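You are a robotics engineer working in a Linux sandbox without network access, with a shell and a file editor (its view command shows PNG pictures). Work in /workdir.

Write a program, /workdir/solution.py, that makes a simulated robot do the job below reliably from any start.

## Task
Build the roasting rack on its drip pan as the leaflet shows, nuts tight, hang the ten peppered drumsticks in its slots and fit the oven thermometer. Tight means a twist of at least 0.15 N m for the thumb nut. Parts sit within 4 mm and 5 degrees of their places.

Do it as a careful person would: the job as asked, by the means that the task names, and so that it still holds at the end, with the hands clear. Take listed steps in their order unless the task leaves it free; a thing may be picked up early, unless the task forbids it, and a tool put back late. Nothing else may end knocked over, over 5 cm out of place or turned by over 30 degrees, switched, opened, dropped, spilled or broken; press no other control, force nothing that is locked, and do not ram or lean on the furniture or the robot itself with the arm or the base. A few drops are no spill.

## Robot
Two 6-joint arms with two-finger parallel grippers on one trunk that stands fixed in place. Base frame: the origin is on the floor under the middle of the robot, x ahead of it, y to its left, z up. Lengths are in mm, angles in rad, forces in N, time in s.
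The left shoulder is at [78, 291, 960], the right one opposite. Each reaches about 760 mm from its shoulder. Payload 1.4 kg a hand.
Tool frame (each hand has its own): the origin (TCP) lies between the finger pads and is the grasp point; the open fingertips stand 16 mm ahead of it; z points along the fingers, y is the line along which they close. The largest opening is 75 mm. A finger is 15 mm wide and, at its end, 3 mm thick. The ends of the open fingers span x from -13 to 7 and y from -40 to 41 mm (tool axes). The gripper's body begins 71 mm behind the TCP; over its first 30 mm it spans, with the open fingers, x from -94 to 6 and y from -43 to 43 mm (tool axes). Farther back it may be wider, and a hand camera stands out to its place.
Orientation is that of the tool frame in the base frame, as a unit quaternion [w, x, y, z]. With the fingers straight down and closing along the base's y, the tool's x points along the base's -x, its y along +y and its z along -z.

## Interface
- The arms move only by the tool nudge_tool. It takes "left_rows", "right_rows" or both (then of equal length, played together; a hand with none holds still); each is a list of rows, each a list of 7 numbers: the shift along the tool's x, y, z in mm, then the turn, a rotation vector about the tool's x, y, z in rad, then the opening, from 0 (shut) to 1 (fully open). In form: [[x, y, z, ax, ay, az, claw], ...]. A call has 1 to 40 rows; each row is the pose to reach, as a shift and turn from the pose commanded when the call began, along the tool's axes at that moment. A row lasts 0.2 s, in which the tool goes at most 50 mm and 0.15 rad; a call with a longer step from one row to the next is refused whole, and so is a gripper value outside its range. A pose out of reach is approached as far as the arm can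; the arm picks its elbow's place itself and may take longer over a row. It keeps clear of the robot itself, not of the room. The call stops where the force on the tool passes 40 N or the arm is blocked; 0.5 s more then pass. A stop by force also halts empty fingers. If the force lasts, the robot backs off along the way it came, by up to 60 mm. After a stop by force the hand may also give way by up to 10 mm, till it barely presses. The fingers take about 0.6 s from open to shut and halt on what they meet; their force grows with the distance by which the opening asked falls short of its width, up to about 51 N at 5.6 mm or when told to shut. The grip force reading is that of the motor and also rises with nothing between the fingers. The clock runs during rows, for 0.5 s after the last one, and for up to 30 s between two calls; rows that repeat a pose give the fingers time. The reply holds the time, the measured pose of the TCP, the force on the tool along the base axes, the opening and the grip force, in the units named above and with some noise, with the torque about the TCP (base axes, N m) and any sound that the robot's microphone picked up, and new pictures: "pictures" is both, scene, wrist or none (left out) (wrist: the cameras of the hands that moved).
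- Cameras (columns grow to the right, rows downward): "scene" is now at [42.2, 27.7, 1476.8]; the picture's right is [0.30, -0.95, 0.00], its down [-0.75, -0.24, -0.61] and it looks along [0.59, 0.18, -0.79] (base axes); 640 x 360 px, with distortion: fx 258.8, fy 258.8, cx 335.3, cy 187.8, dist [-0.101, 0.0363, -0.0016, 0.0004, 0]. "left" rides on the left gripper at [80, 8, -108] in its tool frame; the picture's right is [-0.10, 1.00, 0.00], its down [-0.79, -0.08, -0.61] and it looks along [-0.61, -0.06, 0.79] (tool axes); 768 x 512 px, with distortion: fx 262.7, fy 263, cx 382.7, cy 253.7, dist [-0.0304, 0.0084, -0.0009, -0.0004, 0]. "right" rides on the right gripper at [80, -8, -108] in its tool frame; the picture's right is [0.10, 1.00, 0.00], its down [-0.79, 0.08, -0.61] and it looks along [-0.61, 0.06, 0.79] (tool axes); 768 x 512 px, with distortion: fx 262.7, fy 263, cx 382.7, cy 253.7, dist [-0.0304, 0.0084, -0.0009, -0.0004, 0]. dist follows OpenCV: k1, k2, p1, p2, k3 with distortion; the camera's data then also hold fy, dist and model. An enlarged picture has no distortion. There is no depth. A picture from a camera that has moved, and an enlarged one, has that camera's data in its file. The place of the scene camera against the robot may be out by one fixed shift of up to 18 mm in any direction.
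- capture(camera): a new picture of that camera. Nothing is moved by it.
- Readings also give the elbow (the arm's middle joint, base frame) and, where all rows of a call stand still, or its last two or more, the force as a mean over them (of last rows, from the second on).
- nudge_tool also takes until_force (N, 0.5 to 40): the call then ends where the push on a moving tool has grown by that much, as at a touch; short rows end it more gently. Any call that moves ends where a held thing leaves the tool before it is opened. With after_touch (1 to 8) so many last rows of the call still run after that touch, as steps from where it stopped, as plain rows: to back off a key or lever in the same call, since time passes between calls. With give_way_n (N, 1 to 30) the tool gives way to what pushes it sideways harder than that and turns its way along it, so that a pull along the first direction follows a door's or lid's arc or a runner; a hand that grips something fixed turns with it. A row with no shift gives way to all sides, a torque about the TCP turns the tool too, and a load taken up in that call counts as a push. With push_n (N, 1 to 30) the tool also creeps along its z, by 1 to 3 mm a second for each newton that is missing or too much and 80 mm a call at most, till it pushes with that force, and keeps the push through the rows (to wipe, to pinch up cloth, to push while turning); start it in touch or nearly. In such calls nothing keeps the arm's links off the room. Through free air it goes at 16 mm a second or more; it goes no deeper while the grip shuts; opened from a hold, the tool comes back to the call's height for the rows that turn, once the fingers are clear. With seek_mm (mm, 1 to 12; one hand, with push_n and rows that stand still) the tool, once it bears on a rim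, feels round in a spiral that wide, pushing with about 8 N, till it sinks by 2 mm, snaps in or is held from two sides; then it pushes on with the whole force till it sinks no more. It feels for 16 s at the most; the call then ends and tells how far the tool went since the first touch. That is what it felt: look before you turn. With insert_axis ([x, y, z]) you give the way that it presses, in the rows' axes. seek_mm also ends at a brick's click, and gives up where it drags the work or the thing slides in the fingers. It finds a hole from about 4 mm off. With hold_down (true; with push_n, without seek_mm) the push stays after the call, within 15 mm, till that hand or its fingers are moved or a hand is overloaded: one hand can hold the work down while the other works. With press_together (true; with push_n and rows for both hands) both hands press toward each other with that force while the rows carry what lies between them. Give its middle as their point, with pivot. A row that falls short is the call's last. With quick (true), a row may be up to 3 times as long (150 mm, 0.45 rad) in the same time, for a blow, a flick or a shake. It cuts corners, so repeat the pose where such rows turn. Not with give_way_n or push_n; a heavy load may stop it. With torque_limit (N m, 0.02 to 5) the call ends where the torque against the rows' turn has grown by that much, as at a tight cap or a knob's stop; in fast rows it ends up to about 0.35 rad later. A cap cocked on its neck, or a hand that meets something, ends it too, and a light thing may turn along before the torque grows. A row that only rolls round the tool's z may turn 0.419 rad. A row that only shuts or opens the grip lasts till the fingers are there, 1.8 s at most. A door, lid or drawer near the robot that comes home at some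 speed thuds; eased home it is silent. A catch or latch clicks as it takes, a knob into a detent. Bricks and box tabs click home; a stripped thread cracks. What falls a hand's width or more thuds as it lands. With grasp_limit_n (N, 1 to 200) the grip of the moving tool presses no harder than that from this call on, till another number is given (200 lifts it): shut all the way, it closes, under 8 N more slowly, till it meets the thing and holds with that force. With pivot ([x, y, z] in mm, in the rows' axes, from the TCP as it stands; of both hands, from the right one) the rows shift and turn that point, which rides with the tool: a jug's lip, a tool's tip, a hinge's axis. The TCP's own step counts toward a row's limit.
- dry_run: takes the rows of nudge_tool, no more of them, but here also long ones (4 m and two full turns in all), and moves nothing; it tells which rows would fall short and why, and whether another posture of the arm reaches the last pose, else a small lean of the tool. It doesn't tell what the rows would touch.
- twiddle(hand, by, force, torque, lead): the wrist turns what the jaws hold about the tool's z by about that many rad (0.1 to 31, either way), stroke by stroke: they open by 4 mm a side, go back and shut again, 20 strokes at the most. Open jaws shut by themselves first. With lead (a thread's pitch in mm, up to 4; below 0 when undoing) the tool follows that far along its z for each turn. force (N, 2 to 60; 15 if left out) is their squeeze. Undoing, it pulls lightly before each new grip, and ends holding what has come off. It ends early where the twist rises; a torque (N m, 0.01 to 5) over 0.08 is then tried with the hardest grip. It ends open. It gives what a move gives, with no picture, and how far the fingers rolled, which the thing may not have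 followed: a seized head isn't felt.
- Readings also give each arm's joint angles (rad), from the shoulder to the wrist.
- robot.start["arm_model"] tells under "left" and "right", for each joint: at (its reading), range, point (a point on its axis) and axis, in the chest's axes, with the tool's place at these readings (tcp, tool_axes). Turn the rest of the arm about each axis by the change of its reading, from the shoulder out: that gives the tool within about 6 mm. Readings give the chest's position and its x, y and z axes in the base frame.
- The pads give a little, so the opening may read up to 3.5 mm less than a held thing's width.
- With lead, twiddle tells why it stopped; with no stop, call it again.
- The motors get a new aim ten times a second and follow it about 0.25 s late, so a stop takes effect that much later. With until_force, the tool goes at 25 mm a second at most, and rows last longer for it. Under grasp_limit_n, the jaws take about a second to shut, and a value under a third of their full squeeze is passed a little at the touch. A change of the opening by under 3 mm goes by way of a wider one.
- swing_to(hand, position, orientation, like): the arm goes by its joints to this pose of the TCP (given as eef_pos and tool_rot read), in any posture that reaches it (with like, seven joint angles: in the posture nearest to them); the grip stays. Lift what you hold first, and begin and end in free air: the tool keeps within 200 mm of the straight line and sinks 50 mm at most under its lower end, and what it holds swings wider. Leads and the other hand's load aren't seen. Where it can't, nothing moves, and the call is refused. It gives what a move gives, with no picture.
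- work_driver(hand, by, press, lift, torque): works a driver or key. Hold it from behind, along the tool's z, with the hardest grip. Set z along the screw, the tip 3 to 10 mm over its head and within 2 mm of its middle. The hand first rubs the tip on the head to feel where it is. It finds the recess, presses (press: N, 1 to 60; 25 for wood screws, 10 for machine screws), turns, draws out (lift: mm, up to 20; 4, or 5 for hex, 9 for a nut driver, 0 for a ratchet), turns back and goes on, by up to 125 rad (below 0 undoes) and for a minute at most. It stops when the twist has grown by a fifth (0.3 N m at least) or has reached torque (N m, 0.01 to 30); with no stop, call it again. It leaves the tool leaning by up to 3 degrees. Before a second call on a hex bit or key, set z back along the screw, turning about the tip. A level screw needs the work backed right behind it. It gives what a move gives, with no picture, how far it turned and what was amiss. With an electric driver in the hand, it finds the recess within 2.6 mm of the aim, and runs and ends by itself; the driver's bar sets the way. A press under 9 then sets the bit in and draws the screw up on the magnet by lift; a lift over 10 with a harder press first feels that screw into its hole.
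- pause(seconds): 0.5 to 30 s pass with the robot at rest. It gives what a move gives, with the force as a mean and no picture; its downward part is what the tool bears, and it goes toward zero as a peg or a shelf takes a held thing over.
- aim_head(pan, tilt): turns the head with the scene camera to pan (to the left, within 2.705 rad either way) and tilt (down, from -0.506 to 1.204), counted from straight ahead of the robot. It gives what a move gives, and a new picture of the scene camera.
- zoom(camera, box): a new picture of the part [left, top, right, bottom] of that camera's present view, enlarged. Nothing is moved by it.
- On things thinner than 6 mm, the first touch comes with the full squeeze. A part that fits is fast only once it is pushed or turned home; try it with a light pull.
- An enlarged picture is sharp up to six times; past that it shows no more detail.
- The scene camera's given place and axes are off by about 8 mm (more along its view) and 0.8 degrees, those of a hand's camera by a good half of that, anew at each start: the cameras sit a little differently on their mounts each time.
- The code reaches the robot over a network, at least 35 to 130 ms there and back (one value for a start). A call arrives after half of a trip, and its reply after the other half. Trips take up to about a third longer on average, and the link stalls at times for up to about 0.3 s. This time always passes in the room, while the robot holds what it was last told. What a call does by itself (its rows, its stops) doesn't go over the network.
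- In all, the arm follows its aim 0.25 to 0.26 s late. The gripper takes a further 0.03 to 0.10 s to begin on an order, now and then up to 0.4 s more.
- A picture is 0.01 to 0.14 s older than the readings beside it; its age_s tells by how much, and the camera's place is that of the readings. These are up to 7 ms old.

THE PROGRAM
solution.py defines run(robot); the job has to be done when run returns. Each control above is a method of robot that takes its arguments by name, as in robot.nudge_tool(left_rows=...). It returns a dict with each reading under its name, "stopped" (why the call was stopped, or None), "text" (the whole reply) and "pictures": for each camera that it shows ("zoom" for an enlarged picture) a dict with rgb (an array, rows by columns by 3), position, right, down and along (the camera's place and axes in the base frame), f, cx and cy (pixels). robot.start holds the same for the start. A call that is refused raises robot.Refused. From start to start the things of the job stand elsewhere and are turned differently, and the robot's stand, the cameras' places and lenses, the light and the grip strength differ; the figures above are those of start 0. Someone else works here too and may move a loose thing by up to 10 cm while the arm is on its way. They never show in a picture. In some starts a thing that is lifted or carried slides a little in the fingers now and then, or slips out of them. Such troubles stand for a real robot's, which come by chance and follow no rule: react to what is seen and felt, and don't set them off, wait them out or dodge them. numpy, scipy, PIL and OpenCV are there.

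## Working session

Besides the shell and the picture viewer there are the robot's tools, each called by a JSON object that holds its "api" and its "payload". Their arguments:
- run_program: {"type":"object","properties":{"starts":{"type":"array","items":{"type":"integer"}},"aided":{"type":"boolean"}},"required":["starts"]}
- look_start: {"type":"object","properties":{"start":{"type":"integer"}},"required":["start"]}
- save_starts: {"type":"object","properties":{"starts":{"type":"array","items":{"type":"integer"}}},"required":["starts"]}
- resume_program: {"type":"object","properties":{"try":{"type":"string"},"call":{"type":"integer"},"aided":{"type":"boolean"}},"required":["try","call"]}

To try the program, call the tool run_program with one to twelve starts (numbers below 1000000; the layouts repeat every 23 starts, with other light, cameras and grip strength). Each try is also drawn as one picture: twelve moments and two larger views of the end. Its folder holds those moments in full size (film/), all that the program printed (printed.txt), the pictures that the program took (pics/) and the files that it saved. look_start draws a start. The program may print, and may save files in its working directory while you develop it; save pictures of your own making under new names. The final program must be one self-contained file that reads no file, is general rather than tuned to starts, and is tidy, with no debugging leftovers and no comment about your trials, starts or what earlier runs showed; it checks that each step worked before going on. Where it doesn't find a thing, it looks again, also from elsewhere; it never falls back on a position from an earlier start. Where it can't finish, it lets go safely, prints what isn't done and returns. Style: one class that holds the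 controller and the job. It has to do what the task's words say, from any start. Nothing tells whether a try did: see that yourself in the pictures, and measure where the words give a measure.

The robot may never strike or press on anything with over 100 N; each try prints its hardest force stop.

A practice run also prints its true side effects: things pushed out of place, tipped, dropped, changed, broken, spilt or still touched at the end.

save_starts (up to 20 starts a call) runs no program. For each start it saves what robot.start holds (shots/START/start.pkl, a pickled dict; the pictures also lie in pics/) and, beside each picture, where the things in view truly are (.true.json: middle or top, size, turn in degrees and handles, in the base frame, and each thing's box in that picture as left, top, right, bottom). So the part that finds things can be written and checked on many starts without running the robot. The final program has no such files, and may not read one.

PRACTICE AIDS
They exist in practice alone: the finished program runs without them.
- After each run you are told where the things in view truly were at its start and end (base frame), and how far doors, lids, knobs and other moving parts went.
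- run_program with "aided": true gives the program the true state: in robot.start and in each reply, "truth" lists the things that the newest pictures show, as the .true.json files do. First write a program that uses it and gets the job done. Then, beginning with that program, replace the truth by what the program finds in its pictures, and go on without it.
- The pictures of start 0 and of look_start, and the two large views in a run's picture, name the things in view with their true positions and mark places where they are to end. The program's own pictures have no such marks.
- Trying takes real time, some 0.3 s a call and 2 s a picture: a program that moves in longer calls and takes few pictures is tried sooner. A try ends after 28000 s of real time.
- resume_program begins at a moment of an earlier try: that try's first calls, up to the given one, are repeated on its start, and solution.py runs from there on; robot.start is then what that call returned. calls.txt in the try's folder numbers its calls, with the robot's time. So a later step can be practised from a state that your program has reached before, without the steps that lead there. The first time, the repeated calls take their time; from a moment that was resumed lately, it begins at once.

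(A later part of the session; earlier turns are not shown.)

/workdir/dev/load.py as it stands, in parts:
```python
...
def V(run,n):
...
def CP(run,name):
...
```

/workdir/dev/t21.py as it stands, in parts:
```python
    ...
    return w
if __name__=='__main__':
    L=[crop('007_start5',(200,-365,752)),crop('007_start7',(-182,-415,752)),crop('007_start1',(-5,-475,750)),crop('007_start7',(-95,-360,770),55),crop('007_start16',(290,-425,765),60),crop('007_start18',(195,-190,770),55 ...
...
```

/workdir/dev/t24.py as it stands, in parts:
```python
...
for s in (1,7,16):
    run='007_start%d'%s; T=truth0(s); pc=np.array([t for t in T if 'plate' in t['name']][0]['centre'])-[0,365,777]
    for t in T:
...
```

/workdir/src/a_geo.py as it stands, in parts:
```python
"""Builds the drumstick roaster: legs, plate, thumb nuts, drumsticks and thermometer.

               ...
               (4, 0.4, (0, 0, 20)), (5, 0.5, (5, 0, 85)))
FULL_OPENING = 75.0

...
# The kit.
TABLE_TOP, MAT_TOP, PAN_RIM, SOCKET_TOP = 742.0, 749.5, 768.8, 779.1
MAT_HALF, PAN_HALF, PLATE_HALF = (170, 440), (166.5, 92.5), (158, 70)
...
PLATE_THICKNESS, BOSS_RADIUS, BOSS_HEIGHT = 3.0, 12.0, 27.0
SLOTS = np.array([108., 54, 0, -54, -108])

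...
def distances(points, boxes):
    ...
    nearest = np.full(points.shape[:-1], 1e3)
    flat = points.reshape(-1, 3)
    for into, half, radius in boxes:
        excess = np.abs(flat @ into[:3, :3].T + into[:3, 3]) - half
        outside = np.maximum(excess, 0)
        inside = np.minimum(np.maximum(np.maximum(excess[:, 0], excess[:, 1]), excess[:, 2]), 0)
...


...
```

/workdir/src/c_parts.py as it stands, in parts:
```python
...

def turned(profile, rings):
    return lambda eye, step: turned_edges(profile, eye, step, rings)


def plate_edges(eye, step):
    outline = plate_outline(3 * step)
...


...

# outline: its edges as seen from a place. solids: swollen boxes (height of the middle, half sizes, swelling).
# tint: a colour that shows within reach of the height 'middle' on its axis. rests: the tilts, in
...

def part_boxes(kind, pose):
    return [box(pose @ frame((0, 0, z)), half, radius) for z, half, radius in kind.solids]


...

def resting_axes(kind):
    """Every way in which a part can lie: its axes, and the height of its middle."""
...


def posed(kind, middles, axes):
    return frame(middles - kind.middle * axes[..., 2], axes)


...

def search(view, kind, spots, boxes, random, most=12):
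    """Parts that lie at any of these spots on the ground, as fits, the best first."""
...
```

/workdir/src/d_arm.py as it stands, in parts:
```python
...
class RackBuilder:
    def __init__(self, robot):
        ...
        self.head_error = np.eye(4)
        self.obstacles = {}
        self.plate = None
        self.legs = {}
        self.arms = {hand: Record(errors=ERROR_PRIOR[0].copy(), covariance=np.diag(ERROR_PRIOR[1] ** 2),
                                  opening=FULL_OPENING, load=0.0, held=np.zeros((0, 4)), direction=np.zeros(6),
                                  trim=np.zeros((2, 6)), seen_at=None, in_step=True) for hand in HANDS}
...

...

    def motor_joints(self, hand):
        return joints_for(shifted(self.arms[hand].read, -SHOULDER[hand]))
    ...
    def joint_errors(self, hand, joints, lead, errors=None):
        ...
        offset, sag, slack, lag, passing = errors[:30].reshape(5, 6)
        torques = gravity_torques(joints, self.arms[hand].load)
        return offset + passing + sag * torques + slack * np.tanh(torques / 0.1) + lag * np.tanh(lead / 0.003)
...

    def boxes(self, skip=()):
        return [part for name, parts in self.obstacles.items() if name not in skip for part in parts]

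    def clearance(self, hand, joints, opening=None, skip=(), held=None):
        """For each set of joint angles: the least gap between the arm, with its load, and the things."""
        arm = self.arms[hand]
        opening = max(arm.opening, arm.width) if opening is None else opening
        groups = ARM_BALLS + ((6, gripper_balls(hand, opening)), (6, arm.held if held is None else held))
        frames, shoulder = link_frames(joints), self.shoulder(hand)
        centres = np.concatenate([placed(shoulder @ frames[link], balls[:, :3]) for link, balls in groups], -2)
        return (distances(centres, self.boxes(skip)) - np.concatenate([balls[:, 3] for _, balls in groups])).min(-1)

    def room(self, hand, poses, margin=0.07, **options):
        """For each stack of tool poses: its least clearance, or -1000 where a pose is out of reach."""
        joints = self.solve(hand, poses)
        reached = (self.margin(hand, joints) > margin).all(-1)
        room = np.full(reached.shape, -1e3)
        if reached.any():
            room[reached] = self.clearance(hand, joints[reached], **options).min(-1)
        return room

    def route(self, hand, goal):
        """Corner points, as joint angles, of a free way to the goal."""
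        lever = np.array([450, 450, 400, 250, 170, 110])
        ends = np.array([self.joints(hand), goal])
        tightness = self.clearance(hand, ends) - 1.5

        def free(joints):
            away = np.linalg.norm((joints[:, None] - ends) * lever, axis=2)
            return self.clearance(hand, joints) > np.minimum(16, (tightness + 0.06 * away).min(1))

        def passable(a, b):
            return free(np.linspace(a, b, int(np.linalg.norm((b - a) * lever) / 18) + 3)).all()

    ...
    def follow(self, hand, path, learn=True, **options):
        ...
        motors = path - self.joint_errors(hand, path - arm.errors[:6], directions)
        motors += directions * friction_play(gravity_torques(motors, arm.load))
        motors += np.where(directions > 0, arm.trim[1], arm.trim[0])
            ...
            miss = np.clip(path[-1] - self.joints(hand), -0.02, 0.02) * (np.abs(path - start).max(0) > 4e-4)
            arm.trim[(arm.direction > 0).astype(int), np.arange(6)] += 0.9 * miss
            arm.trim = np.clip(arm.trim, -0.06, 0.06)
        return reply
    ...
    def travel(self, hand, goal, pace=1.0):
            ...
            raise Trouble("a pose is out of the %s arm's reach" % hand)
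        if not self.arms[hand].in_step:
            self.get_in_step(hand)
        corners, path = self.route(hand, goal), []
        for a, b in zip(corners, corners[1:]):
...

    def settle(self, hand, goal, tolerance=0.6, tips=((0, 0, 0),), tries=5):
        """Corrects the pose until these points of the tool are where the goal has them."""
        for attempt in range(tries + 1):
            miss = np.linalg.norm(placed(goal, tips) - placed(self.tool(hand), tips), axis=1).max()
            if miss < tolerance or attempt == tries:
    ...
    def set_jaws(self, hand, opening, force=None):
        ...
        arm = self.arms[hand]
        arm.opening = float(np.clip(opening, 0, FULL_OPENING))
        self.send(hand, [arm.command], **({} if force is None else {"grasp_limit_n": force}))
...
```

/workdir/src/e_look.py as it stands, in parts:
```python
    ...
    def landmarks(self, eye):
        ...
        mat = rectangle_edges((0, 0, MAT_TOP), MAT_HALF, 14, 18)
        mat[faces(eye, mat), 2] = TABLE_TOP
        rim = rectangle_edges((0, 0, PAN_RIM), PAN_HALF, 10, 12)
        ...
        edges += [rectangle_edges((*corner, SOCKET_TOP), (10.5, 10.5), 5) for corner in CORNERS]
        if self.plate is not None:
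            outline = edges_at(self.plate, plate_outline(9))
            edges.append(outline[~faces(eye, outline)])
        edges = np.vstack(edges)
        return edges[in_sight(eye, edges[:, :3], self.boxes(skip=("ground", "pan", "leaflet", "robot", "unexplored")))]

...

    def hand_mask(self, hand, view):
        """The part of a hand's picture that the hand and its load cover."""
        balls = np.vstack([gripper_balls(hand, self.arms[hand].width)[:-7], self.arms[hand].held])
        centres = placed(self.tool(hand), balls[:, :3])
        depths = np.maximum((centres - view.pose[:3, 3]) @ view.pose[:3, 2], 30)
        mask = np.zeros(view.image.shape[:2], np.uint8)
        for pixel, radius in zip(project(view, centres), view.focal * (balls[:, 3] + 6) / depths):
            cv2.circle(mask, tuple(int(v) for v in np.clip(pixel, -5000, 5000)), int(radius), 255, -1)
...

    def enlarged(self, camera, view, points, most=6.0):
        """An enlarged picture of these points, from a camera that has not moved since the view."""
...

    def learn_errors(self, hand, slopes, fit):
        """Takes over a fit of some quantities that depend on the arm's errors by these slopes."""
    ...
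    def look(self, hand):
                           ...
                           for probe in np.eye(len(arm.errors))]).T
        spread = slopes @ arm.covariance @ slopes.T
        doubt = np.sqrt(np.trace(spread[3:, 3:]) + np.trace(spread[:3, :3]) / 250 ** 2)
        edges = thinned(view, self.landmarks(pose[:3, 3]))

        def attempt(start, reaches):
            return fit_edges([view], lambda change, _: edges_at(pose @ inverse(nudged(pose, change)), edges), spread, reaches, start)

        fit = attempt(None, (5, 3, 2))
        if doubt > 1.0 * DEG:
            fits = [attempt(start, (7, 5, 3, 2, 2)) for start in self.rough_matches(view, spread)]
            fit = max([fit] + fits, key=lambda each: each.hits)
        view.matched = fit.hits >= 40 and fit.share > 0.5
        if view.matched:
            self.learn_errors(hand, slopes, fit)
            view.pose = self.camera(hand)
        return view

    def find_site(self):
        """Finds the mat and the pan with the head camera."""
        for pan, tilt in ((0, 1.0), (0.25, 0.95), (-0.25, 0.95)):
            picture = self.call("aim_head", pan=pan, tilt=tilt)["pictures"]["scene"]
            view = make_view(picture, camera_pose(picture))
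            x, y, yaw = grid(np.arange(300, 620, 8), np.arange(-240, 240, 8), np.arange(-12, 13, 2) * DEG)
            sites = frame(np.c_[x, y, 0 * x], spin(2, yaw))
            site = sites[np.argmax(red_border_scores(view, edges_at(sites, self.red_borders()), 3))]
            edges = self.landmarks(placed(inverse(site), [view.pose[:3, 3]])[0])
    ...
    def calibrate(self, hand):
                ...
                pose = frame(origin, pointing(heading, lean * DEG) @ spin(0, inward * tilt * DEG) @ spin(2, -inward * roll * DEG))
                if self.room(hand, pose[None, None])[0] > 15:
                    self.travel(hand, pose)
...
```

View /tmp/a.png

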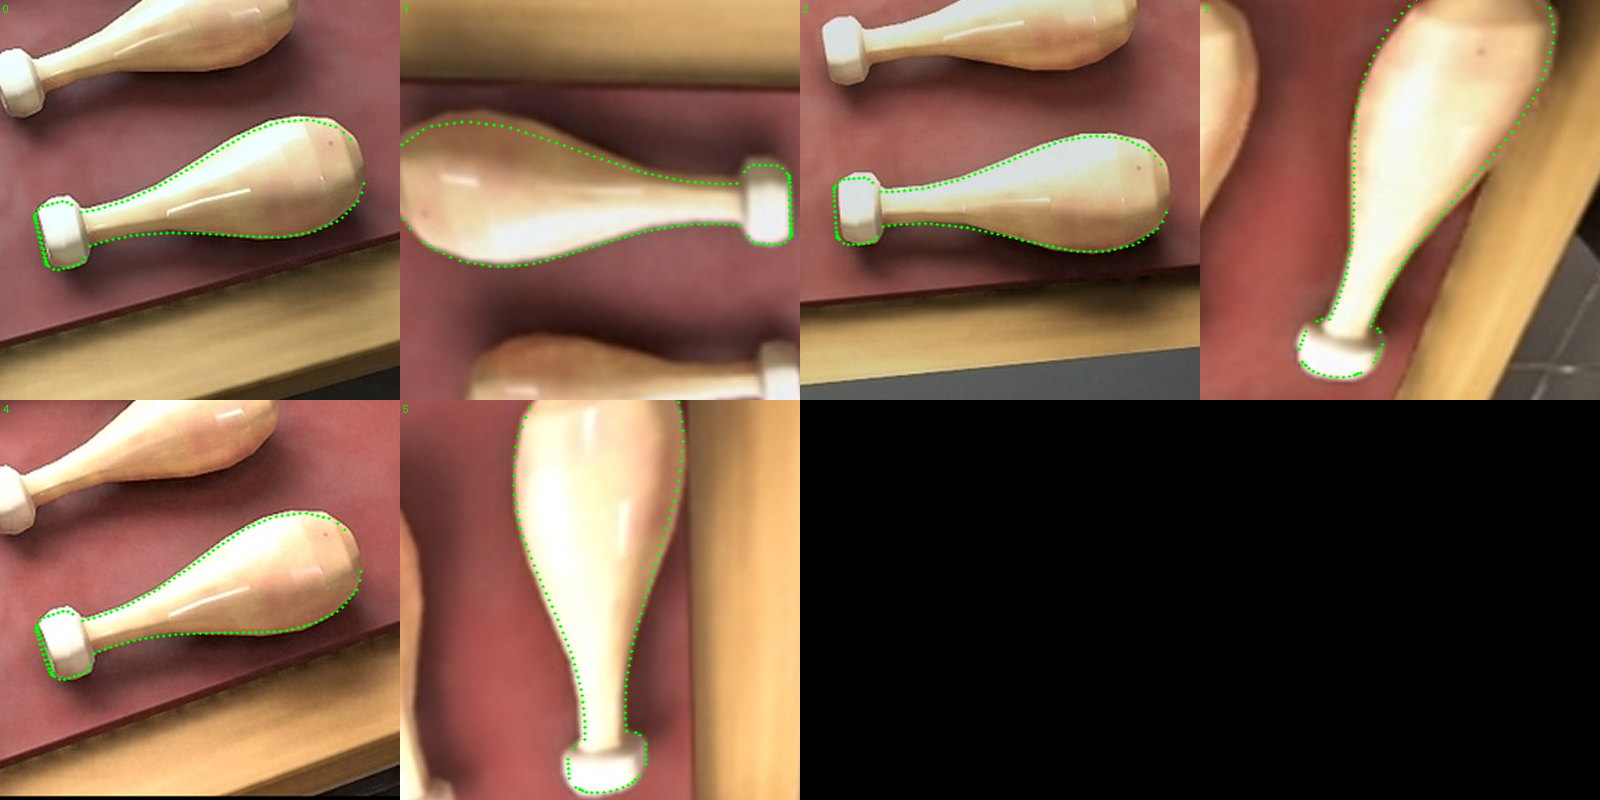

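```bash
cd /workdir/src; python - <<'E'
import re
def sub(f,a,b):
    s=open(f).read(); assert a in s,(f,a); open(f,'w').write(s.replace(a,b))
sub('a_geo.py',"TABLE_TOP, MAT_TOP, PAN_RIM, SOCKET_TOP = 742.0, 749.5, 768.8, 779.1","TABLE_TOP, MAT_TOP, PAN_FLOOR, PAN_RIM, SOCKET_TOP = 740.0, 749.8, 754.0, 768.8, 779.1")
sub('a_geo.py',"SLOTS = np.array","PLATE_TOP = PAN_FLOOR + LEG_LENGTH + PLATE_THICKNESS\nSLOTS = np.array")
sub('e_look.py',"mat[faces(eye, mat), 2] = TABLE_TOP","mat[faces(eye, mat), 2] = TABLE_TOP + 2")
sub('a_geo.py','''    flat = points.reshape(-1, 3)
    for into, half, radius in boxes:
        excess = np.abs(flat @ into[:3, :3].T + into[:3, 3]) - half
''','''    flat = points.reshape(-1, 3).astype(np.float32)
    for into, half, radius in boxes:
        excess = np.abs(flat @ into[:3, :3].T.astype(np.float32) + into[:3, 3].astype(np.float32)) - half.astype(np.float32)
''')
s=open('c_parts.py').read()
a=s.index('def turned(profile'); b=s.index('def plate_edges')
s=s[:a]+'''def turned(profile, rings, flatness=1.0):
    """The outline function of a turned shape, which may be flattened along its x axis."""
    sizes = np.array([flatness, 1, 1])
    return lambda eye, step: turned_edges(profile, eye / sizes, step, rings) * np.tile(sizes, 2)


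'''+s[b:]
a=s.index('# outline: its edges'); b=s.index('def part_boxes')
s=s[:a]+'''def red(colour):
    return (colour[..., 1] < 0.75 * colour[..., 0]) & (colour[..., 2] > 0.8 * colour[..., 1])


def holds_on(solids, grips, spins=(0,)):
    """Ways to hold a part, as tool poses in its frame, in runs of leans from 0 to 350 degrees.

    A grip is: which solid, the height on the axis, the width there, how far ahead of the TCP it lies, and a cost."""
    rows, about, lean = grid(np.arange(len(grips)), np.array(spins) * DEG, np.arange(0, 360, 10) * DEG)
    solid, height, width, depth, cost = np.array(grips, float)[rows].T
    tools = frame(height[:, None] * UP, pointing(about, lean)) @ frame(-depth[:, None] * UP)
    for k, tool in enumerate(tools):
        balls = gripper_balls("left", width[k] + 3)
        others = [box(frame((0, 0, z)), half, radius) for j, (z, half, radius) in enumerate(solids) if j != solid[k]]
        own = [box(frame((0, 0, z)), half, radius) for z, half, radius in solids]
        centres = placed(tool, balls[:, :3])
        gaps = np.where(balls[:, 2] < -60, distances(centres, own) - 4, distances(centres, others)) - balls[:, 3]
        cost[k] += np.inf if gaps.min() < 2 else 0
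    return Record(tools=tools, heights=height, widths=width, costs=cost)


def kind_of(name, solids, grips=((0, 0, 0, 0, 0),), spins=(0,), **traits):
    return Record(name=name, solids=solids, holds=holds_on(solids, grips, spins), **traits)


# outline: its edges as seen from a place. solids: swollen boxes (height of the middle, half sizes, swelling).
# tint: a colour that shows within reach of the height 'middle' on its axis. rests: the tilts, in degrees, at
# which it can lie, with the height of that middle and the headings that look different. alike: into how many
# like sectors a turn about its axis falls.
LEG = kind_of("leg", outline=leg_edges, solids=((75, (6, 6, 75), 0.5), (156, (0, 0, 7), 2)), tint=grey, middle=148, reach=6,
              rests=((0, 148, range(0, 90, 15)), (90, 6, range(0, 360, 5))), alike=4, weight=0.15,
              grips=((0, 115, 12, 6, 0), (0, 100, 12, 11, 0.5)))
PLATE = kind_of("plate", outline=plate_edges, solids=((-1.5, (156, 68, 0), 2), (12, (0, 0, 4), 12)), tint=grey, middle=0, reach=6,
                rests=((0, 14, range(0, 180, 3)),), alike=2, weight=0.5, grips=((1, 13, 24, 6, 0),), spins=range(0, 180, 15))
NUT = kind_of("nut", outline=turned(((0, 7), (5, 7), (5, 11.7), (15, 11.7)), ((0, 3.2), (0, 7), (5, 11.7), (15, 11.7), (15, 3.2))),
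              solids=((7.5, (4, 4, 0), 8),), tint=golden, middle=10, reach=10,
              rests=((0, 10, [0]), (180, 5, [0]), (90, 12, range(0, 360, 20)), (45, 12, range(0, 360, 30))), alike=24, weight=0.03,
              grips=((0, 10, 24, 9, 0), (0, 10, 24, 11.5, 0.6), (0, 10, 24, 14, 1.5)))
DRUMSTICK = kind_of("drumstick",
                    outline=turned(((-114, 8), (-110, 15), (-100, 21), (-88, 23), (-76, 22), (-62, 18), (-48, 13.5), (-34, 9.5), (-20, 7),
                                    (-8, 6.5), (-1, 7), (0, 11), (3, 14), (13, 14), (16, 11)), ((16, 11),), 0.85),
                    solids=((8, (4, 4, 0), 9), (-20, (0, 0, 16), 7), (-55, (0, 0, 5), 15), (-86, (0, 0, 5), 22)),
                    tint=pale, middle=-80, reach=12, rests=((93, 18.5, range(0, 360, 6)),), alike=2, weight=0.1,
                    grips=((0, 8, 28, 8, 0),))
THERMOMETER = kind_of("thermometer", outline=turned(((0, 0.5), (4, 2), (66, 2), (68, 22), (80, 22)), ((68, 22), (80, 22))),
                      solids=((33, (0, 0, 31), 2.5), (73, (13, 13, 0), 7)), tint=grey, middle=73, reach=22,
                      rests=((180, 7, [0]), (90, 22, range(0, 360, 8)), (72, 23, range(0, 360, 8)), (63, 28, range(0, 360, 8)),
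                             (160, 13, range(0, 360, 30))), alike=24, weight=0.04,
                      grips=((1, 74, 44, 6, 0), (1, 74, 44, 12, 0.8), (0, 45, 4, 9, 0.5), (0, 20, 4, 9, 1)))
POST = kind_of("post", outline=turned(((0, 12), (70, 12)), ((70, 12), (70, 3.5))), solids=((32, (3, 3, 28), 10),),
               tint=red, middle=68, reach=6, rests=((0, 68, [0]),))


'''+s[b:]
a=s.index('def resting_axes'); b=s.index('def posed')
s=s[:a]+s[b:]
a=s.index('def search(')
s=s[:a]+'''def search(view, kind, spots, rests, boxes, random, most):
    """Parts that rest in these ways at any of these spots on the ground, as fits, the best first."""
    scale = view.focal / np.median(np.linalg.norm(spots - view.pose[:3, 3], axis=1))
    tinted = cv2.GaussianBlur(kind.tint(view.soft + 4).astype(np.float32), (0, 0), kind.reach * scale / 2)
    poses = []
    for tilt, height, headings in rests:
        pixels = project(view, spots + height * UP)
        middles = spots[(sample(tinted, pixels) > 0.06) & in_view(view, pixels)] + height * UP
        poses += [posed(kind, middles, spin(2, heading * DEG) @ spin(1, tilt * DEG)) for heading in headings]
    poses = np.concatenate(poses)
    if not len(poses):
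        return []
    poses = apart(kind, poses, pose_scores(view, edge_field(view, 2 * scale), kind, poses), 14, 4 * most + 12)
    field = edge_field(view, max(1, 0.9 * scale))
    for size in (1, 0.5):
        tried = moved_about_middle(kind, poses[:, None], size * random.normal(size=(len(poses), 40, 6)) * [2, 2, 0, 0, 0, 0.05])
        scores = pose_scores(view, field, kind, tried.reshape(-1, 4, 4)).reshape(-1, 40)
        poses = tried[np.arange(len(poses)), scores.argmax(1)]
    fits = [fit_part([view], kind, pose, RESTING_SPREAD, boxes, (3, 2, 2)) for pose in apart(kind, poses, scores.max(1), 10, most + 6)]
    for fit in fits:
        fit.score = pose_scores(view, field, kind, fit.pose[None])[0]
    return sorted(fits, key=lambda fit: -fit.score)
'''
s=s.replace('''def part_boxes''','''RESTING_SPREAD = np.array([4, 4, 1.5, 0.04, 0.04, 0.1])


def part_boxes''').replace("reach=6, rests=((0, 68, [0]),))\n\n\nRESTING","reach=6, rests=((0, 68, [0]),))\nRESTING")
open('c_parts.py','w').write(s)

# arm
sub('d_arm.py','''        self.plate = None
        self.legs = {}
''','''        self.parts = []
''')
sub('d_arm.py',"load=0.0, held=np.zeros((0, 4)), direction","part=None, hold=None, direction")
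sub('d_arm.py',"gravity_torques(joints, self.arms[hand].load)","gravity_torques(joints, self.load(hand))")
sub('d_arm.py',"gravity_torques(motors, arm.load)","gravity_torques(motors, self.load(hand))")
sub('d_arm.py','''    def motor_joints(''','''    def load(self, hand):
        part = self.arms[hand].part
        return 0.0 if part is None else part.kind.weight

    def load_balls(self, hand):
        arm = self.arms[hand]
        return np.zeros((0, 4)) if arm.part is None else part_balls(arm.part.kind, arm.hold)

    def motor_joints(''')
s=open('d_arm.py').read()
a=s.index('    def boxes('); b=s.index('    def route(')
s=s[:a]+'''    def boxes(self, skip=()):
        """The things around, without the fixtures of these names and without these parts."""
        boxes = [each for name, group in self.obstacles.items() if name not in skip for each in group]
        for part in self.parts:
            if part.pose is not None and not any(part is other for other in skip):
                boxes += part_boxes(part.kind, part.pose)
        return boxes

    def clearance(self, hand, joints, boxes, opening, load=np.zeros((0, 4)), graded=False):
        """For each set of joint angles: the least gap between the arm and the boxes.

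        Graded, a gap counts for less the farther it is from the fingertips."""
        groups = ARM_BALLS + ((6, np.vstack([gripper_balls(hand, opening), load])),)
        frames = self.shoulder(hand) @ np.array(link_frames(joints))
        centres = np.concatenate([placed(frames[link], balls[:, :3]) for link, balls in groups], -2)
        gaps = distances(centres, boxes) - np.concatenate([balls[:, 3] for _, balls in groups])
        if graded:
            gaps /= 1 + np.minimum(np.linalg.norm(centres - placed(frames[6], [(0, 0, 12)]), axis=-1), 200) / 70
        return gaps.min(-1)

    def strain(self, hand, ways, boxes, opening, least=2.0):
        """How tight each way, a stack of tool poses, is for the arm; infinite where it cannot be taken."""
        joints = self.solve(hand, ways)
        margin = self.margin(hand, joints).min(-1)
        room = np.where(margin > 0.07, 8.0, -1)
        for k in range(ways.shape[1]):
            left = np.flatnonzero(room > least)
            for some in np.array_split(left, len(left) // 500 + 1) if len(left) else ():
                room[some] = np.minimum(room[some], self.clearance(hand, joints[some, k], boxes, opening, graded=True))
        awkward = 0.25 * np.abs(joints[:, 0, 4:]).sum(1) + 2 * np.exp(-np.maximum(margin, 0) / 0.12)
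        return np.where(room > least, 6 / np.maximum(room, 0.5) + awkward, np.inf)

'''+s[b:]
s=s.replace('''        tightness = self.clearance(hand, ends) - 1.5
''','''        around = self.boxes(), max(self.arms[hand].opening, self.arms[hand].width), self.load_balls(hand)
        tightness = self.clearance(hand, ends, *around) - 1.5
''').replace("self.clearance(hand, joints) > np.minimum","self.clearance(hand, joints, *around) > np.minimum")
s=s.replace("+= 0.9 * miss","+= 0.3 * miss").replace("np.clip(arm.trim, -0.06, 0.06)","np.clip(arm.trim, -0.03, 0.03)")
s=s.replace('''        arm = self.arms[hand]
        start = last = self.joints(hand)
''','''        arm = self.arms[hand]
        if not arm.in_step:
            self.get_in_step(hand)
        start = last = self.joints(hand)
''').replace('''        if not self.arms[hand].in_step:
            self.get_in_step(hand)
        corners''','''        corners''')
s=s.replace('''tolerance=0.6, tips=((0, 0, 0),), tries=5''','''tolerance=1.0, tips=((0, 0, 10),), tries=4''').replace('''placed(self.tool(hand), tips), axis=1).max()''','''placed(self.tool(hand), tips)) * [1, 1, height], axis=1).max()''').replace("miss = np.linalg.norm(placed(goal, tips)","miss = np.linalg.norm((placed(goal, tips)").replace("tries=4):","tries=4, height=1.0):")
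s=s.replace('''        arm.opening = float(np.clip''','''        if not arm.in_step:
            self.get_in_step(hand)
        arm.opening = float(np.clip''')
open('d_arm.py','w').write(s)

# look
s=open('e_look.py').read()
s=s.replace('''        if self.plate is not None:
            outline = edges_at(self.plate, plate_outline(9))
            edges.append(outline[~faces(eye, outline)])
''','''        for plate in self.known(PLATE, fitted=True):
            edges.append(edges_at(plate.pose, plate_edges(placed(inverse(plate.pose), [eye])[0], 3)))
''')
s=s.replace('''    def hand_mask(self, hand, view):
        """The part of a hand's picture that the hand and its load cover."""
        balls = np.vstack([gripper_balls(hand, self.arms[hand].width)[:-7], self.arms[hand].held])
''','''    def hand_mask(self, hand, view):
        """The part of a hand's picture that the hand and its load cover."""
        balls = np.vstack([gripper_balls(hand, self.arms[hand].width)[:-7], self.load_balls(hand)])
''').replace("(balls[:, 3] + 6) / depths","(balls[:, 3] + 4) / depths")
a=s.index('    def enlarged('); b=s.index('    def learn_errors')
s=s[:a]+'''    def zoomed(self, camera, view, middle, half):
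        size = np.array(view.image.shape[1::-1], float)
        middle = np.clip(middle, half, size - half)
        window = [int(v) for v in np.r_[middle - half, middle + half]]
        return make_view(self.call("zoom", camera=camera, box=window)["pictures"]["zoom"], view.pose)

    def enlarged(self, camera, view, points, most=5.0):
        """An enlarged picture of these points, from a camera that has not moved since the view."""
        size = np.array(view.image.shape[1::-1], float)
        pixels = project(view, np.asarray(points, float))
        half = size / 2 * np.clip((np.ptp(pixels, axis=0) / size).max(), 1 / most, 0.9)
        return self.zoomed(camera, view, (pixels.min(0) + pixels.max(0)) / 2, half)

    def panorama(self, points):
        """A sharp picture of these points from the head, joined from enlarged ones."""
        view, times = self.survey(np.mean(points, 0)), 3.6
        size = np.array(view.image.shape[1::-1], float)
        pixels = project(view, np.asarray(points, float))
        low, high = np.maximum(pixels.min(0), 0), np.minimum(pixels.max(0), size)
        counts = np.ceil((high - low) * times / size * 1.05)
        focal, centre = view.focal * times, (view.centre - low) * times
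        image = cv2.warpAffine(view.image, np.c_[times * np.eye(2), -low * times], tuple(int(v) for v in (high - low) * times))
        for tile in np.array(grid(*map(np.arange, counts))).T:
            part = self.zoomed("scene", view, low + (high - low) * (tile + 0.5) / counts, size / 2 / times)
            ratio = focal / part.focal
            cv2.warpAffine(part.image, np.c_[ratio * np.eye(2), centre - ratio * part.centre], image.shape[1::-1], image,
                           cv2.INTER_LINEAR, cv2.BORDER_TRANSPARENT)
        return make_view({"rgb": image, "f": focal, "cx": centre[0], "cy": centre[1]}, view.pose)

'''+s[b:]
a=s.index('        spread = slopes @ arm.covariance @ slopes.T\n        doubt'); b=s.index('    def find_site')
s=s[:a]+'''        spread = slopes @ arm.covariance @ slopes.T
        doubt = np.sqrt(np.trace(spread[3:, 3:]) + np.trace(spread[:3, :3]) / 250 ** 2)
        edges = thinned(view, self.landmarks(pose[:3, 3]))

        def attempt(covariance, start, reaches):
            return fit_edges([view], lambda change, _: edges_at(pose @ inverse(nudged(pose, change)), edges),
                             slopes @ covariance @ slopes.T, reaches, start)

        fit = attempt(arm.covariance, None, (5, 3, 2))
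        if doubt > 1.0 * DEG:
            fits = [attempt(arm.covariance, start, (7, 5, 3, 2, 2)) for start in self.rough_matches(view, spread)]
            fit = max([fit] + fits, key=lambda each: each.hits)
        elif fit.share < 0.75:
            wider = arm.covariance.copy()
            wider[PASSING, PASSING] += np.diag(3 * ERROR_PRIOR[1, PASSING]) ** 2
            second = attempt(wider, None, (12, 8, 5, 3, 2))
            if second.hits > max(45, 1.15 * fit.hits) and second.share > 0.55:
                fit, arm.covariance = second, wider
        view.matched = fit.hits >= 35 and fit.share > 0.5
        if view.matched:
            self.learn_errors(hand, slopes, fit)
            view.pose = self.camera(hand)
        return view

'''+s[b:]
s=s.replace("if self.room(hand, pose[None, None])[0] > 15:","if self.strain(hand, pose[None, None], self.boxes(), FULL_OPENING, least=5)[0] < np.inf:")
open('e_look.py','w').write(s)
E
cat > f_find.py <<'E'

    # Finding the parts

    def known(self, kind, fitted=False):
        return [part for part in self.parts if part.kind is kind and part.fitted == fitted and part.pose is not None]

    def forget(self, parts):
        self.parts = [part for part in self.parts if not any(part is other for other in parts)]

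    def ground(self, low, high, step=4.0):
        """Spots on whatever a part can lie on, between two corners."""
        x, y = grid(np.arange(max(low[0], -235), high[0], step), np.arange(low[1], high[1], step))

        def within(half):
            return (np.abs(x) < half[0]) & (np.abs(y) < half[1])

        spots = np.c_[x, y, np.select([within(PAN_HALF), within(MAT_HALF)], [PAN_FLOOR, MAT_TOP], TABLE_TOP)]
        if self.known(PLATE, fitted=True):
            spots = np.vstack([spots, spots[within(PLATE_HALF)] * [1, 1, 0] + PLATE_TOP * UP])
        return spots[distances(spots + 20 * UP, self.obstacles["leaflet"]) > 0]

    def sighted(self, view, kind, spots, rests, most, but=()):
        """Fits of parts in a view that are neither on record, but for these, nor in each other's way."""
        others = self.boxes(skip=FIXTURES + tuple(but))
        sight = self.boxes(skip=UNSEEN + tuple(but))
        found = []
        for fit in search(view, kind, spots, rests, sight, self.random, most):
            balls = part_balls(kind, fit.pose)
            if fit.score > 0.36 and fit.share > 0.55 and (distances(balls[:, :3], others) > 0.4 * balls[:, 3]).all():
                found.append(fit)
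                others = others + part_boxes(kind, fit.pose)
        return found[:most]

    def take_stock(self, view, kind, spots, count):
        """Replaces the record of the loose parts of a kind at these spots by what a view shows."""
        self.forget([part for part in self.known(kind) if np.linalg.norm((spots - middle_of(kind, part.pose))[:, :2], axis=1).min() < 6])
        for rests in (kind.rests[:1], kind.rests) if kind is LEG else (kind.rests,):
            missing = count - sum(part.kind is kind for part in self.parts)
            for fit in self.sighted(view, kind, spots, rests, missing) if missing > 0 else ():
                self.parts.append(Record(kind=kind, pose=fit.pose, fitted=False))

    def overview(self, kinds):
        """Looks over both ends of the table with the head, for the parts of these kinds."""
        for hand in HANDS:
            self.park(hand)
        for low, high in (((-235, -610), (350, 0)), ((-235, 0), (230, 520))):
            view = self.panorama(np.array(grid(*zip(low, high), (TABLE_TOP, TABLE_TOP + 60))).T)
            for kind in kinds:
                self.take_stock(view, kind, self.ground(low, high), COUNTS[kind.name])

    def close_look(self, hand, part):
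        """Finds a part again from the hand above it; False if it is not near its place on record."""
        kind, view = part.kind, self.look(hand)
        balls = part_balls(kind, part.pose)
        near = self.enlarged(hand, view, (balls[:, None, :3] + np.vstack([np.eye(3), -np.eye(3)]) * (balls[:, None, 3:] + 12)).reshape(-1, 3))
        near.mask = self.hand_mask(hand, near)
        fit = refit(near, kind, part.pose, np.diag([3, 3, 1.5, 0.04, 0.04, 0.05]) ** 2, self.boxes(skip=UNSEEN + (part,)), self.random)
        if fit.share > 0.55:
            part.pose = fit.pose
            return True
        middle = middle_of(kind, part.pose)
        for fit in self.sighted(view, kind, self.ground(middle - 130, middle + 130), kind.rests, 1, but=(part,)):
            part.pose = fit.pose
            return False
        self.forget([part])
        raise Trouble("a %s is no longer where it was" % kind.name)

    def check_hold(self, hand, view=None):
        """Measures how the part lies between the fingers."""
        arm = self.arms[hand]
        kind, view = arm.part.kind, view or self.look(hand)
        tool, balls = self.tool(hand), self.load_balls(hand)
        ends = (balls[:, None, :3] + np.vstack([np.eye(3), -np.eye(3)]) * (balls[:, None, 3:] + 8)).reshape(-1, 3)
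        near = view if kind is PLATE else self.enlarged(hand, view, placed(tool, ends))
        near = Record(**{**vars(near), "pose": inverse(tool) @ view.pose, "mask": None})
        # The part can slide along the pads and turn about the point where they meet it.
        lever = middle_of(kind, arm.hold) - [0, 0, 8]
        slopes = np.block([[np.eye(3), np.cross(np.eye(3), lever).T], [np.zeros((3, 3)), np.eye(3)]])
        spread = slopes @ np.diag([1.5, 0.7, 1.5, 0.012, 0.04, 0.02]) ** 2 @ slopes.T
        fit = refit(near, kind, arm.hold, spread, finger_boxes(arm.width), self.random)
        if fit.share > 0.45:
            arm.hold = fit.pose
        return fit
E
cat >> c_parts.py <<'E'


def refit(view, kind, pose, spread, boxes, random):
    """Fits a part that should be near a pose, also if it is some way off."""
    fit = fit_part([view], kind, pose, spread, boxes)
    if fit.share < 0.8:
        changes = np.zeros((1, 6))
        for size, blur in ((2, 3), (0.8, 2), (0.4, 1.2)):
            changes = changes[random.integers(len(changes), size=800)] + size * random.multivariate_normal(np.zeros(6), spread, 800)
            scores = pose_scores(view, edge_field(view, blur * view.scale), kind, moved_about_middle(kind, pose, changes))
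            changes = changes[np.argsort(-scores)[:20]]
        second = fit_part([view], kind, moved_about_middle(kind, pose, changes[0]), 4 * spread, boxes, (4, 3, 2))
        fit = second if second.share > fit.share + 0.08 else fit
    return fit


def finger_boxes(opening):
    """The fingers, in the tool frame."""
    return [block((back, side * (opening / 2 + 1) - (side < 0) * thick, low), (7, side * (opening / 2 + 1) + (side > 0) * thick, high))
            for side in (-1, 1) for low, high, back, thick in ((0, 15, -12, 3), (-15, 0, -25, 6), (-40, -15, -45, 12))]


COUNTS = {"leg": 4, "plate": 1, "nut": 4, "drumstick": 10, "thermometer": 1, "post": 1}
UNSEEN = ("ground", "pan", "leaflet", "robot", "unexplored")
FIXTURES = UNSEEN + ("holders", "sockets")
E
sed -i 's/self.boxes(skip=("ground", "pan", "leaflet", "robot", "unexplored"))/self.boxes(skip=UNSEEN)/' e_look.py
cat > g_handle.py <<'E'

    # Handling

    def backed_off(self, tools, distance):
        """Tool poses drawn back, half along the fingers and half upward."""
        way = UP - tools[..., :3, 2]
        return shifted(tools, distance * way / np.maximum(np.linalg.norm(way, axis=-1, keepdims=True), 1e-6))

    def hold_costs(self, part, poses, holds=None):
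        """For each pose of a part, and each hold of either hand: the cost of that hold, and the tool's pose."""
        kind, holds = part.kind, holds or part.kind.holds
        alike = poses[:, None] @ frame(axes=spin(2, np.arange(kind.alike) * 2 * np.pi / kind.alike))
        tools = alike[:, None] @ holds.tools[:, None]
        widths = np.broadcast_to(holds.widths[:, None], tools.shape[:3])
        likely = (tools[..., 2, 2] < 0.2) & (np.abs(tools[..., 2, 1]) < 0.55) & np.isfinite(holds.costs)[:, None]
        boxes, results = self.boxes(skip=(part,)), []
        for hand in HANDS:
            costs = np.full(tools.shape[:3], np.inf)
            for width in np.unique(holds.widths) if likely.any() else ():
                chosen = likely & (widths == width)
                ways = np.stack([tools[chosen], shifted(tools[chosen], 32 * UP), self.backed_off(tools[chosen], 50)], 1)
                costs[chosen] = self.strain(hand, ways, boxes, width + JAW_ROOM) + 2 * np.abs(tools[chosen][:, 2, 1])
            best = costs.argmin(2)
            results.append((costs.min(2) + holds.costs / 2, np.take_along_axis(tools, best[..., None, None, None], 2)[:, :, 0]))
        return [np.concatenate(each, 1) for each in zip(*results)]

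    def next_move(self, part, goal, stops):
        """The first move on a part's way to a goal: the hand, its hold and pose, and where the part goes next.

        Where no one hold serves from here to the goal, the part is set down at stops and taken anew."""
        holds = part.kind.holds
        (taking,), (tools,) = self.hold_costs(part, part.pose[None])
        (onward,), (ends,) = self.hold_costs(part, goal[None])
        places, halting = [goal] * len(onward), None
        for _ in range(4):
            best = np.argmin(taking + onward)
            if taking[best] + onward[best] < np.inf:
                hand, k = divmod(best, len(holds.costs))
                return Record(hand=HANDS[hand], tool=tools[best], height=holds.heights[k], width=holds.widths[k],
                              end=ends[best], place=places[best], final=places[best] is goal, cost=taking[best] + onward[best])
            if not len(stops) or min(taking.min(), onward.min()) == np.inf:
                break
            halting = halting or self.hold_costs(part, stops)
            costs, halts = halting
            # A part that is set down one step off its resting tilt settles by itself.
            runs = np.arange(len(onward)).reshape(-1, 36)
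            steps = np.array([np.roll(runs, step, 1).ravel() for step in (0, 1, -1)])
            setting = costs[:, steps] + np.array([0, 3, 3])[:, None] + (costs + onward).min(1)[:, None, None]
            stop, step = np.divmod(setting.reshape(-1, len(onward)).argmin(0), 3)
            onward, ends, places = setting.min((0, 1)), halts[stop, steps[step, np.arange(len(onward))]], stops[stop]
        return None

    def pick_up(self, part, move, force=200):
        """Takes a part as planned; False if it turns out to lie elsewhere."""
        hand, kind = move.hand, part.kind
        arm, planned = self.arms[hand], part.pose
        self.park(HANDS[hand == "left"])
        arm.opening = move.width + JAW_ROOM
        self.travel(hand, self.backed_off(move.tool, 50))
        if not self.close_look(hand, part):
            return False
        change = difference(part.pose, planned)
        tilt = np.cross(planned[:3, 2], part.pose[:3, 2])
        if np.linalg.norm(change[:3]) > 10 or np.linalg.norm(tilt) > 8 * DEG:
            return False
        grip = frame(move.height * UP)
        tool = shifted(move.tool, (part.pose @ grip - planned @ grip)[:3, 3] * [1, 1, 0.5])
        tool = nudged(tool, np.r_[0, 0, 0, 0, 0, change[5] * (kind.alike < 8 or abs(planned[2, 2]) < 0.7)])
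        self.slide(hand, self.backed_off(tool, 12), step=16)
        self.slide(hand, tool, step=5)
        self.settle(hand, tool, 1.4)
        width = self.set_jaws(hand, 0, force)
        if not -4.5 < width - move.width < 3 or width < 1:
            self.set_jaws(hand, move.width + JAW_ROOM)
            self.slide(hand, self.backed_off(self.tool(hand), 50))
            raise Trouble("the fingers shut to %.1f mm on a %s" % (width, kind.name))
        # The pads centre the part and square it up.
        hold = inverse(self.tool(hand)) @ part.pose @ grip
        hold[1, 3] = 0
        across = hold[:3, 1] * np.sign(hold[1, 1]) if kind is LEG and abs(hold[1, 1]) > 0.7 else hold[:3, 0] * np.sign(hold[1, 0]) \
            if kind is LEG else np.array([0, 1, 0]) - hold[1, 2] * hold[:3, 2]
        arm.hold = nudged(hold, np.r_[0, 0, 0, np.cross(across, [0, 1, 0])]) @ inverse(grip)
        arm.part, arm.grip_width, part.pose = part, width, None
        self.slide(hand, shifted(self.tool(hand), 36 * UP), step=8)
        self.check_grip(hand)
        return True

    def check_grip(self, hand):
        arm = self.arms[hand]
        if arm.width < 0.5 * arm.grip_width:
            name = arm.part.kind.name
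            self.forget([arm.part])
            arm.part = None
            raise Trouble("a %s slipped out of the fingers" % name)

    def held(self, hand):
        return self.tool(hand) @ self.arms[hand].hold

    def carrying(self, hand, place, tool):
        """The tool pose, near this one, that puts the held part at a place."""
        arm = self.arms[hand]
        sector = 2 * np.pi / arm.part.kind.alike
        about = (inverse(place) @ tool @ arm.hold)[:2, :2]
        about = np.arctan2(about[1, 0] - about[0, 1], about[0, 0] + about[1, 1])
        about = about if sector < 0.5 else np.round(about / sector) * sector
        return place @ frame(axes=spin(2, about)) @ inverse(arm.hold)

    def let_go(self, hand, pose=None, fitted=False):
        """Opens the fingers, with the arm's push taken off first, and draws the hand back."""
        arm = self.arms[hand]
        self.slide(hand, self.tool(hand), learn=False)
        part, pose = arm.part, self.held(hand) if pose is None else pose
        self.set_jaws(hand, arm.width + JAW_ROOM, 200)
        arm.part, part.pose, part.fitted = None, pose, fitted
        self.slide(hand, self.backed_off(self.tool(hand), 50), step=14)

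    def lower(self, hand, tool, beyond, **options):
        """Goes down to a tool pose and presses on by some way; returns how far above the pose the part stays."""
        tip = self.arms[hand].hold[:, 3]
        self.slide(hand, shifted(tool, -beyond * UP), step=4, learn=False, **options)
        return ((self.tool(hand) - tool) @ tip)[2]

    def stir(self, hand, tool, radius, twist=0.0, turns=3):
        """Feels round a tool pose in a widening spiral, and comes back to it."""
        share = np.linspace(0.03, 1, 10 * turns)
        angle = 2 * np.pi * turns * share + self.random.uniform(0, 2 * np.pi)
        size = np.sqrt(share)[:, None]
        changes = size * np.c_[radius * np.cos(angle), radius * np.sin(angle), np.zeros((len(share), 3)), twist * np.sin(1.6 * angle)]
        poses = [nudged(tool, change) for change in changes] + [nudged(tool, -0.4 * changes[-1]), tool]
        self.follow(hand, self.solve(hand, np.array(poses)), learn=False)

    def mate(self, hand, place, tool, depth, tips=((0, 0, 0),), tolerance=1.0, twist=0.0, enough=None):
        """Lowers the held part to its place, where it has to slip in or over by this depth."""
        arm, enough = self.arms[hand], enough or depth - 2.5
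        self.travel(hand, shifted(self.carrying(hand, place, tool), (depth + 14) * UP))
        for attempt in range(5):
            self.check_grip(hand)
            self.check_hold(hand)
            tool = self.carrying(hand, place, tool)
            above = shifted(tool, (depth + 4) * UP)
            self.slide(hand, above, step=5)
            self.settle(hand, above, tolerance, placed(arm.hold, tips), height=0.3)
            height = self.lower(hand, shifted(tool, depth * UP), 6) + depth
            if height > depth - 3:
                self.stir(hand, shifted(tool, (depth - 7) * UP), 2.5 + attempt, twist)
                height = ((self.tool(hand) - tool) @ arm.hold[:, 3])[2]
            if height < depth - 3:
                tool = shifted(tool, np.clip(difference(self.tool(hand), tool)[:3], -3, 3) * [1, 1, 0])
                height = self.lower(hand, tool, 6)
                if height > depth - enough:
                    self.stir(hand, shifted(tool, -9 * UP), 2.5, twist, turns=2)
                    height = self.lower(hand, tool, 9)
                if height < depth - enough:
                    return
            self.slide(hand, shifted(self.carrying(hand, place, tool), (depth + 10) * UP), step=6, learn=False)
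        raise Trouble("a %s does not go into its place" % arm.part.kind.name)
E
sed -i 's/^FULL_OPENING = 75.0/FULL_OPENING, JAW_ROOM = 75.0, 16.0/' a_geo.py
cat > h_job.py <<'E'

    # The job

    def get_ready(self):
        for hand in HANDS:
            pose = self.tool(hand)
            pose[2, 3] = max(pose[2, 3], 1005)
            self.slide(hand, pose, step=30)
            self.park(hand)
        self.find_site()
        self.obstacles = {
            "ground": [block((-240, -620, 600), (600, 620, TABLE_TOP)), block((-170, -440, 700), (170, 440, MAT_TOP))],
            "pan": [block((-166.5, -92.5, 700), (166.5, 92.5, PAN_FLOOR))]
                   + [block((-166.5, y - 2, 700), (166.5, y + 2, PAN_RIM)) for y in (-90.5, 90.5)]
                   + [block((x - 2, -92.5, 700), (x + 2, 92.5, PAN_RIM)) for x in (-164.5, 164.5)],
            "sockets": [block((*corner - 10.5, 750), (*corner + 10.5, SOCKET_TOP)) for corner in CORNERS],
            "leaflet": [block((212, -230, 700), (400, 230, 1010))],
            "robot": [box(inverse(self.site) @ frame((0, 0, 700)), (140, 380, 270)),
                      box(inverse(self.site) @ frame((0, 0, 1200)), (90, 60, 400))]}
        self.overview((PLATE, DRUMSTICK, POST, LEG, NUT, THERMOMETER))
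        self.obstacles["holders"] = [box(leg.pose @ frame((0, 0, 9)), (12, 12, 9)) for leg in self.known(LEG) if leg.pose[2, 2] > 0.9]
        self.obstacles["unexplored"] = [block((-210, -600, 700), (600, 600, 920))]
        for hand in HANDS:
            self.calibrate(hand)
            self.park(hand)
        del self.obstacles["unexplored"]

    def bring(self, kind, goal, stops):
        """Picks up a part with a hold that serves at the goal; returns the hand and the tool's pose there."""
        for _ in range(8):
            moves = [(self.next_move(part, goal, ()), part) for part in self.known(kind)]
            if not any(move for move, _ in moves):
                moves = [(self.next_move(part, goal, stops(part)), part) for part in self.known(kind)]
            moves = [each for each in moves if each[0]]
            if not moves:
                raise Trouble("no %s is within reach" % kind.name)
            move, part = min(moves, key=lambda each: each[0].cost)
            if not self.pick_up(part, move):
                continue
            if move.final:
                return move.hand, move.end
            if kind is LEG and move.place[2, 2] > 0.9:
                self.mate(move.hand, move.place, move.end, SOCKET_TOP - PAN_FLOOR)
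                self.let_go(move.hand, move.place)
            else:
                self.set_down(move.hand, move.end, move.place)
        raise Trouble("a %s cannot be got into a hold that serves" % kind.name)

    def set_down(self, hand, tool, place):
        self.travel(hand, shifted(tool, 25 * UP))
        self.check_grip(hand)
        self.look(hand)
        self.lower(hand, tool, 3)
        self.let_go(hand, place)

    def fit_leg(self, corner):
        def stops(part):
            taken = [leg.pose[:2, 3] for leg in self.parts if leg.kind is LEG and leg.pose is not None]
            return np.array([frame((*other, PAN_FLOOR)) for other in CORNERS
                             if all(np.linalg.norm(other - place) > 10 for place in taken + [corner])])

        goal = frame((*corner, PAN_FLOOR))
        hand, tool = self.bring(LEG, goal, stops)
        self.mate(hand, goal, tool, SOCKET_TOP - PAN_FLOOR)
        self.let_go(hand, goal, fitted=True)

    def fit_plate(self):
        goal = frame(PLATE_TOP * UP)
        hand, tool = self.bring(PLATE, goal, lambda part: ())
        self.mate(hand, goal, tool, STUD_LENGTH, np.c_[CORNERS, np.zeros(4)], twist=0.012)
        self.let_go(hand, goal, fitted=True)
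E
cd ../dev; cat > t23.py <<'E'
from load import *
def stitched(views,focal=900):
    base=views[0]; k=focal/base.focal
    cs=np.vstack([(np.array([[0,0],v.image.shape[1::-1]])-v.centre)/v.focal*focal for v in views[1:]])
    lo,hi=cs.min(0),cs.max(0); size=tuple((hi-lo).astype(int)); im=np.zeros((size[1],size[0],3),np.uint8)
    for v in views[1:]:
        s=focal/v.focal; M=np.array([[s,0,-lo[0]-s*v.centre[0]],[0,s,-lo[1]-s*v.centre[1]]])
        cv2.warpAffine(v.image,M,size,im,cv2.INTER_LINEAR,cv2.BORDER_TRANSPARENT)
    return make_view(dict(rgb=im,f=focal,cx=-lo[0],cy=-lo[1]),base.pose)
def show(v,kind,pose,im,col=(0,255,0),k=1):
    return dots(v,edges_at(pose,kind.outline(placed(inverse(pose),[v.pose[:3,3]])[0],2.5)),k,col,im,r=5)
def builder(s):
    b=CP('007_start%d'%s,'ready'); b.parts=[]
    src=open('/workdir/src/h_job.py').read(); a=src.index('self.obstacles = {'); e=src.index('self.overview(')
    exec(src[a:e].strip(),globals(),{'self':b})
    for a in b.arms.values(): a.part=None
    return b
def desc(p): return '%s t%d'%(middle_of(p.kind,p.pose).round().astype(int),np.arccos(np.clip(p.pose[2,2],-1,1))/DEG)
if __name__=='__main__':
  for s in map(int,sys.argv[1:]):
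    b=builder(s); t=time.time()
    for ns,lo,hi in ((range(6,16),(-235,-610),(350,0)),(range(16,19),(-235,0),(230,520))):
        v=stitched([V('007_start%d'%s,n) for n in ns])
        for kind in (PLATE, DRUMSTICK, POST, LEG, NUT, THERMOMETER):
            b.take_stock(v,kind,b.ground(lo,hi),COUNTS[kind.name])
    print(s,'%.0fs'%(time.time()-t))
    for kind in (PLATE, DRUMSTICK, POST, LEG, NUT, THERMOMETER): print('  ',kind.name,' '.join(desc(p) for p in b.known(kind)))
    pickle.dump([(p.kind.name,p.pose) for p in b.parts],open('/tmp/parts%d.pkl'%s,'wb'))
E
python t23.py 1 5 7
```

```text
1 88s
   plate [ -1 362 763] t0
   drumstick [-140 -233  768] t93 [  -4 -233  768] t93 [ -63 -233  768] t92 [  74 -233  768] t92 [ 132 -233  768] t93 [-143  230  768] t92 [ -3 230 768] t91 [-65 229 768] t91 [ 74 230 768] t92
   post [ 115 -367  818] t1
   leg [ -34 -400  898] t2 [  31 -400  898] t2 [107 -92 760] t91 [ 61  89 760] t89
   nut [  82 -337  760] t0 [ 136 -315  760] t1 [ -18 -474  752] t44 [ -85 -493  750] t1
   thermometer [131 -41 777] t69
5 71s
   plate [  0 364 764] t0
   drumstick [ -63 -234  768] t92 [  -4 -233  768] t92 [-140 -234  768] t92 [  73 -233  768] t92 [ 132 -233  768] t92 [  39 -163  768] t93 [201 -64 758] t92 [-143  230  768] t92 [-64 230 768] t92 [ 74 230 768] t92
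   post [ 115 -367  818] t1
   leg [  31 -401  898] t3 [  30 -336  898] t3 [ -34 -401  898] t2 [   8 -105  898] t1
   nut [-141 -326  759] t1 [  68 -303  760] t1 [ -57 -444  750] t0 [ 198 -371  752] t45
   thermometer [-200 -575  747] t179
7 87s
   plate [  1 362 763] t0
   drumstick [ -63 -234  768] t92 [-140 -234  768] t92 [  -4 -233  768] t92 [  74 -233  768] t92 [ 133 -233  768] t92 [181 -65 758] t92 [-143  229  768] t92 [-64 229 768] t91 [ 75 229 768] t91 [ -2 229 768] t91
   post [ 116 -367  818] t1
   leg [  31 -401  898] t2 [ -34 -401  898] t1 [ -79 -102  898] t2 [  31 -335  898] t2
   nut [ 175 -331  750] t0 [  90 -476  750] t0 [ -20 -486  750] t0
   thermometer [ -87 -356  771] t89
```

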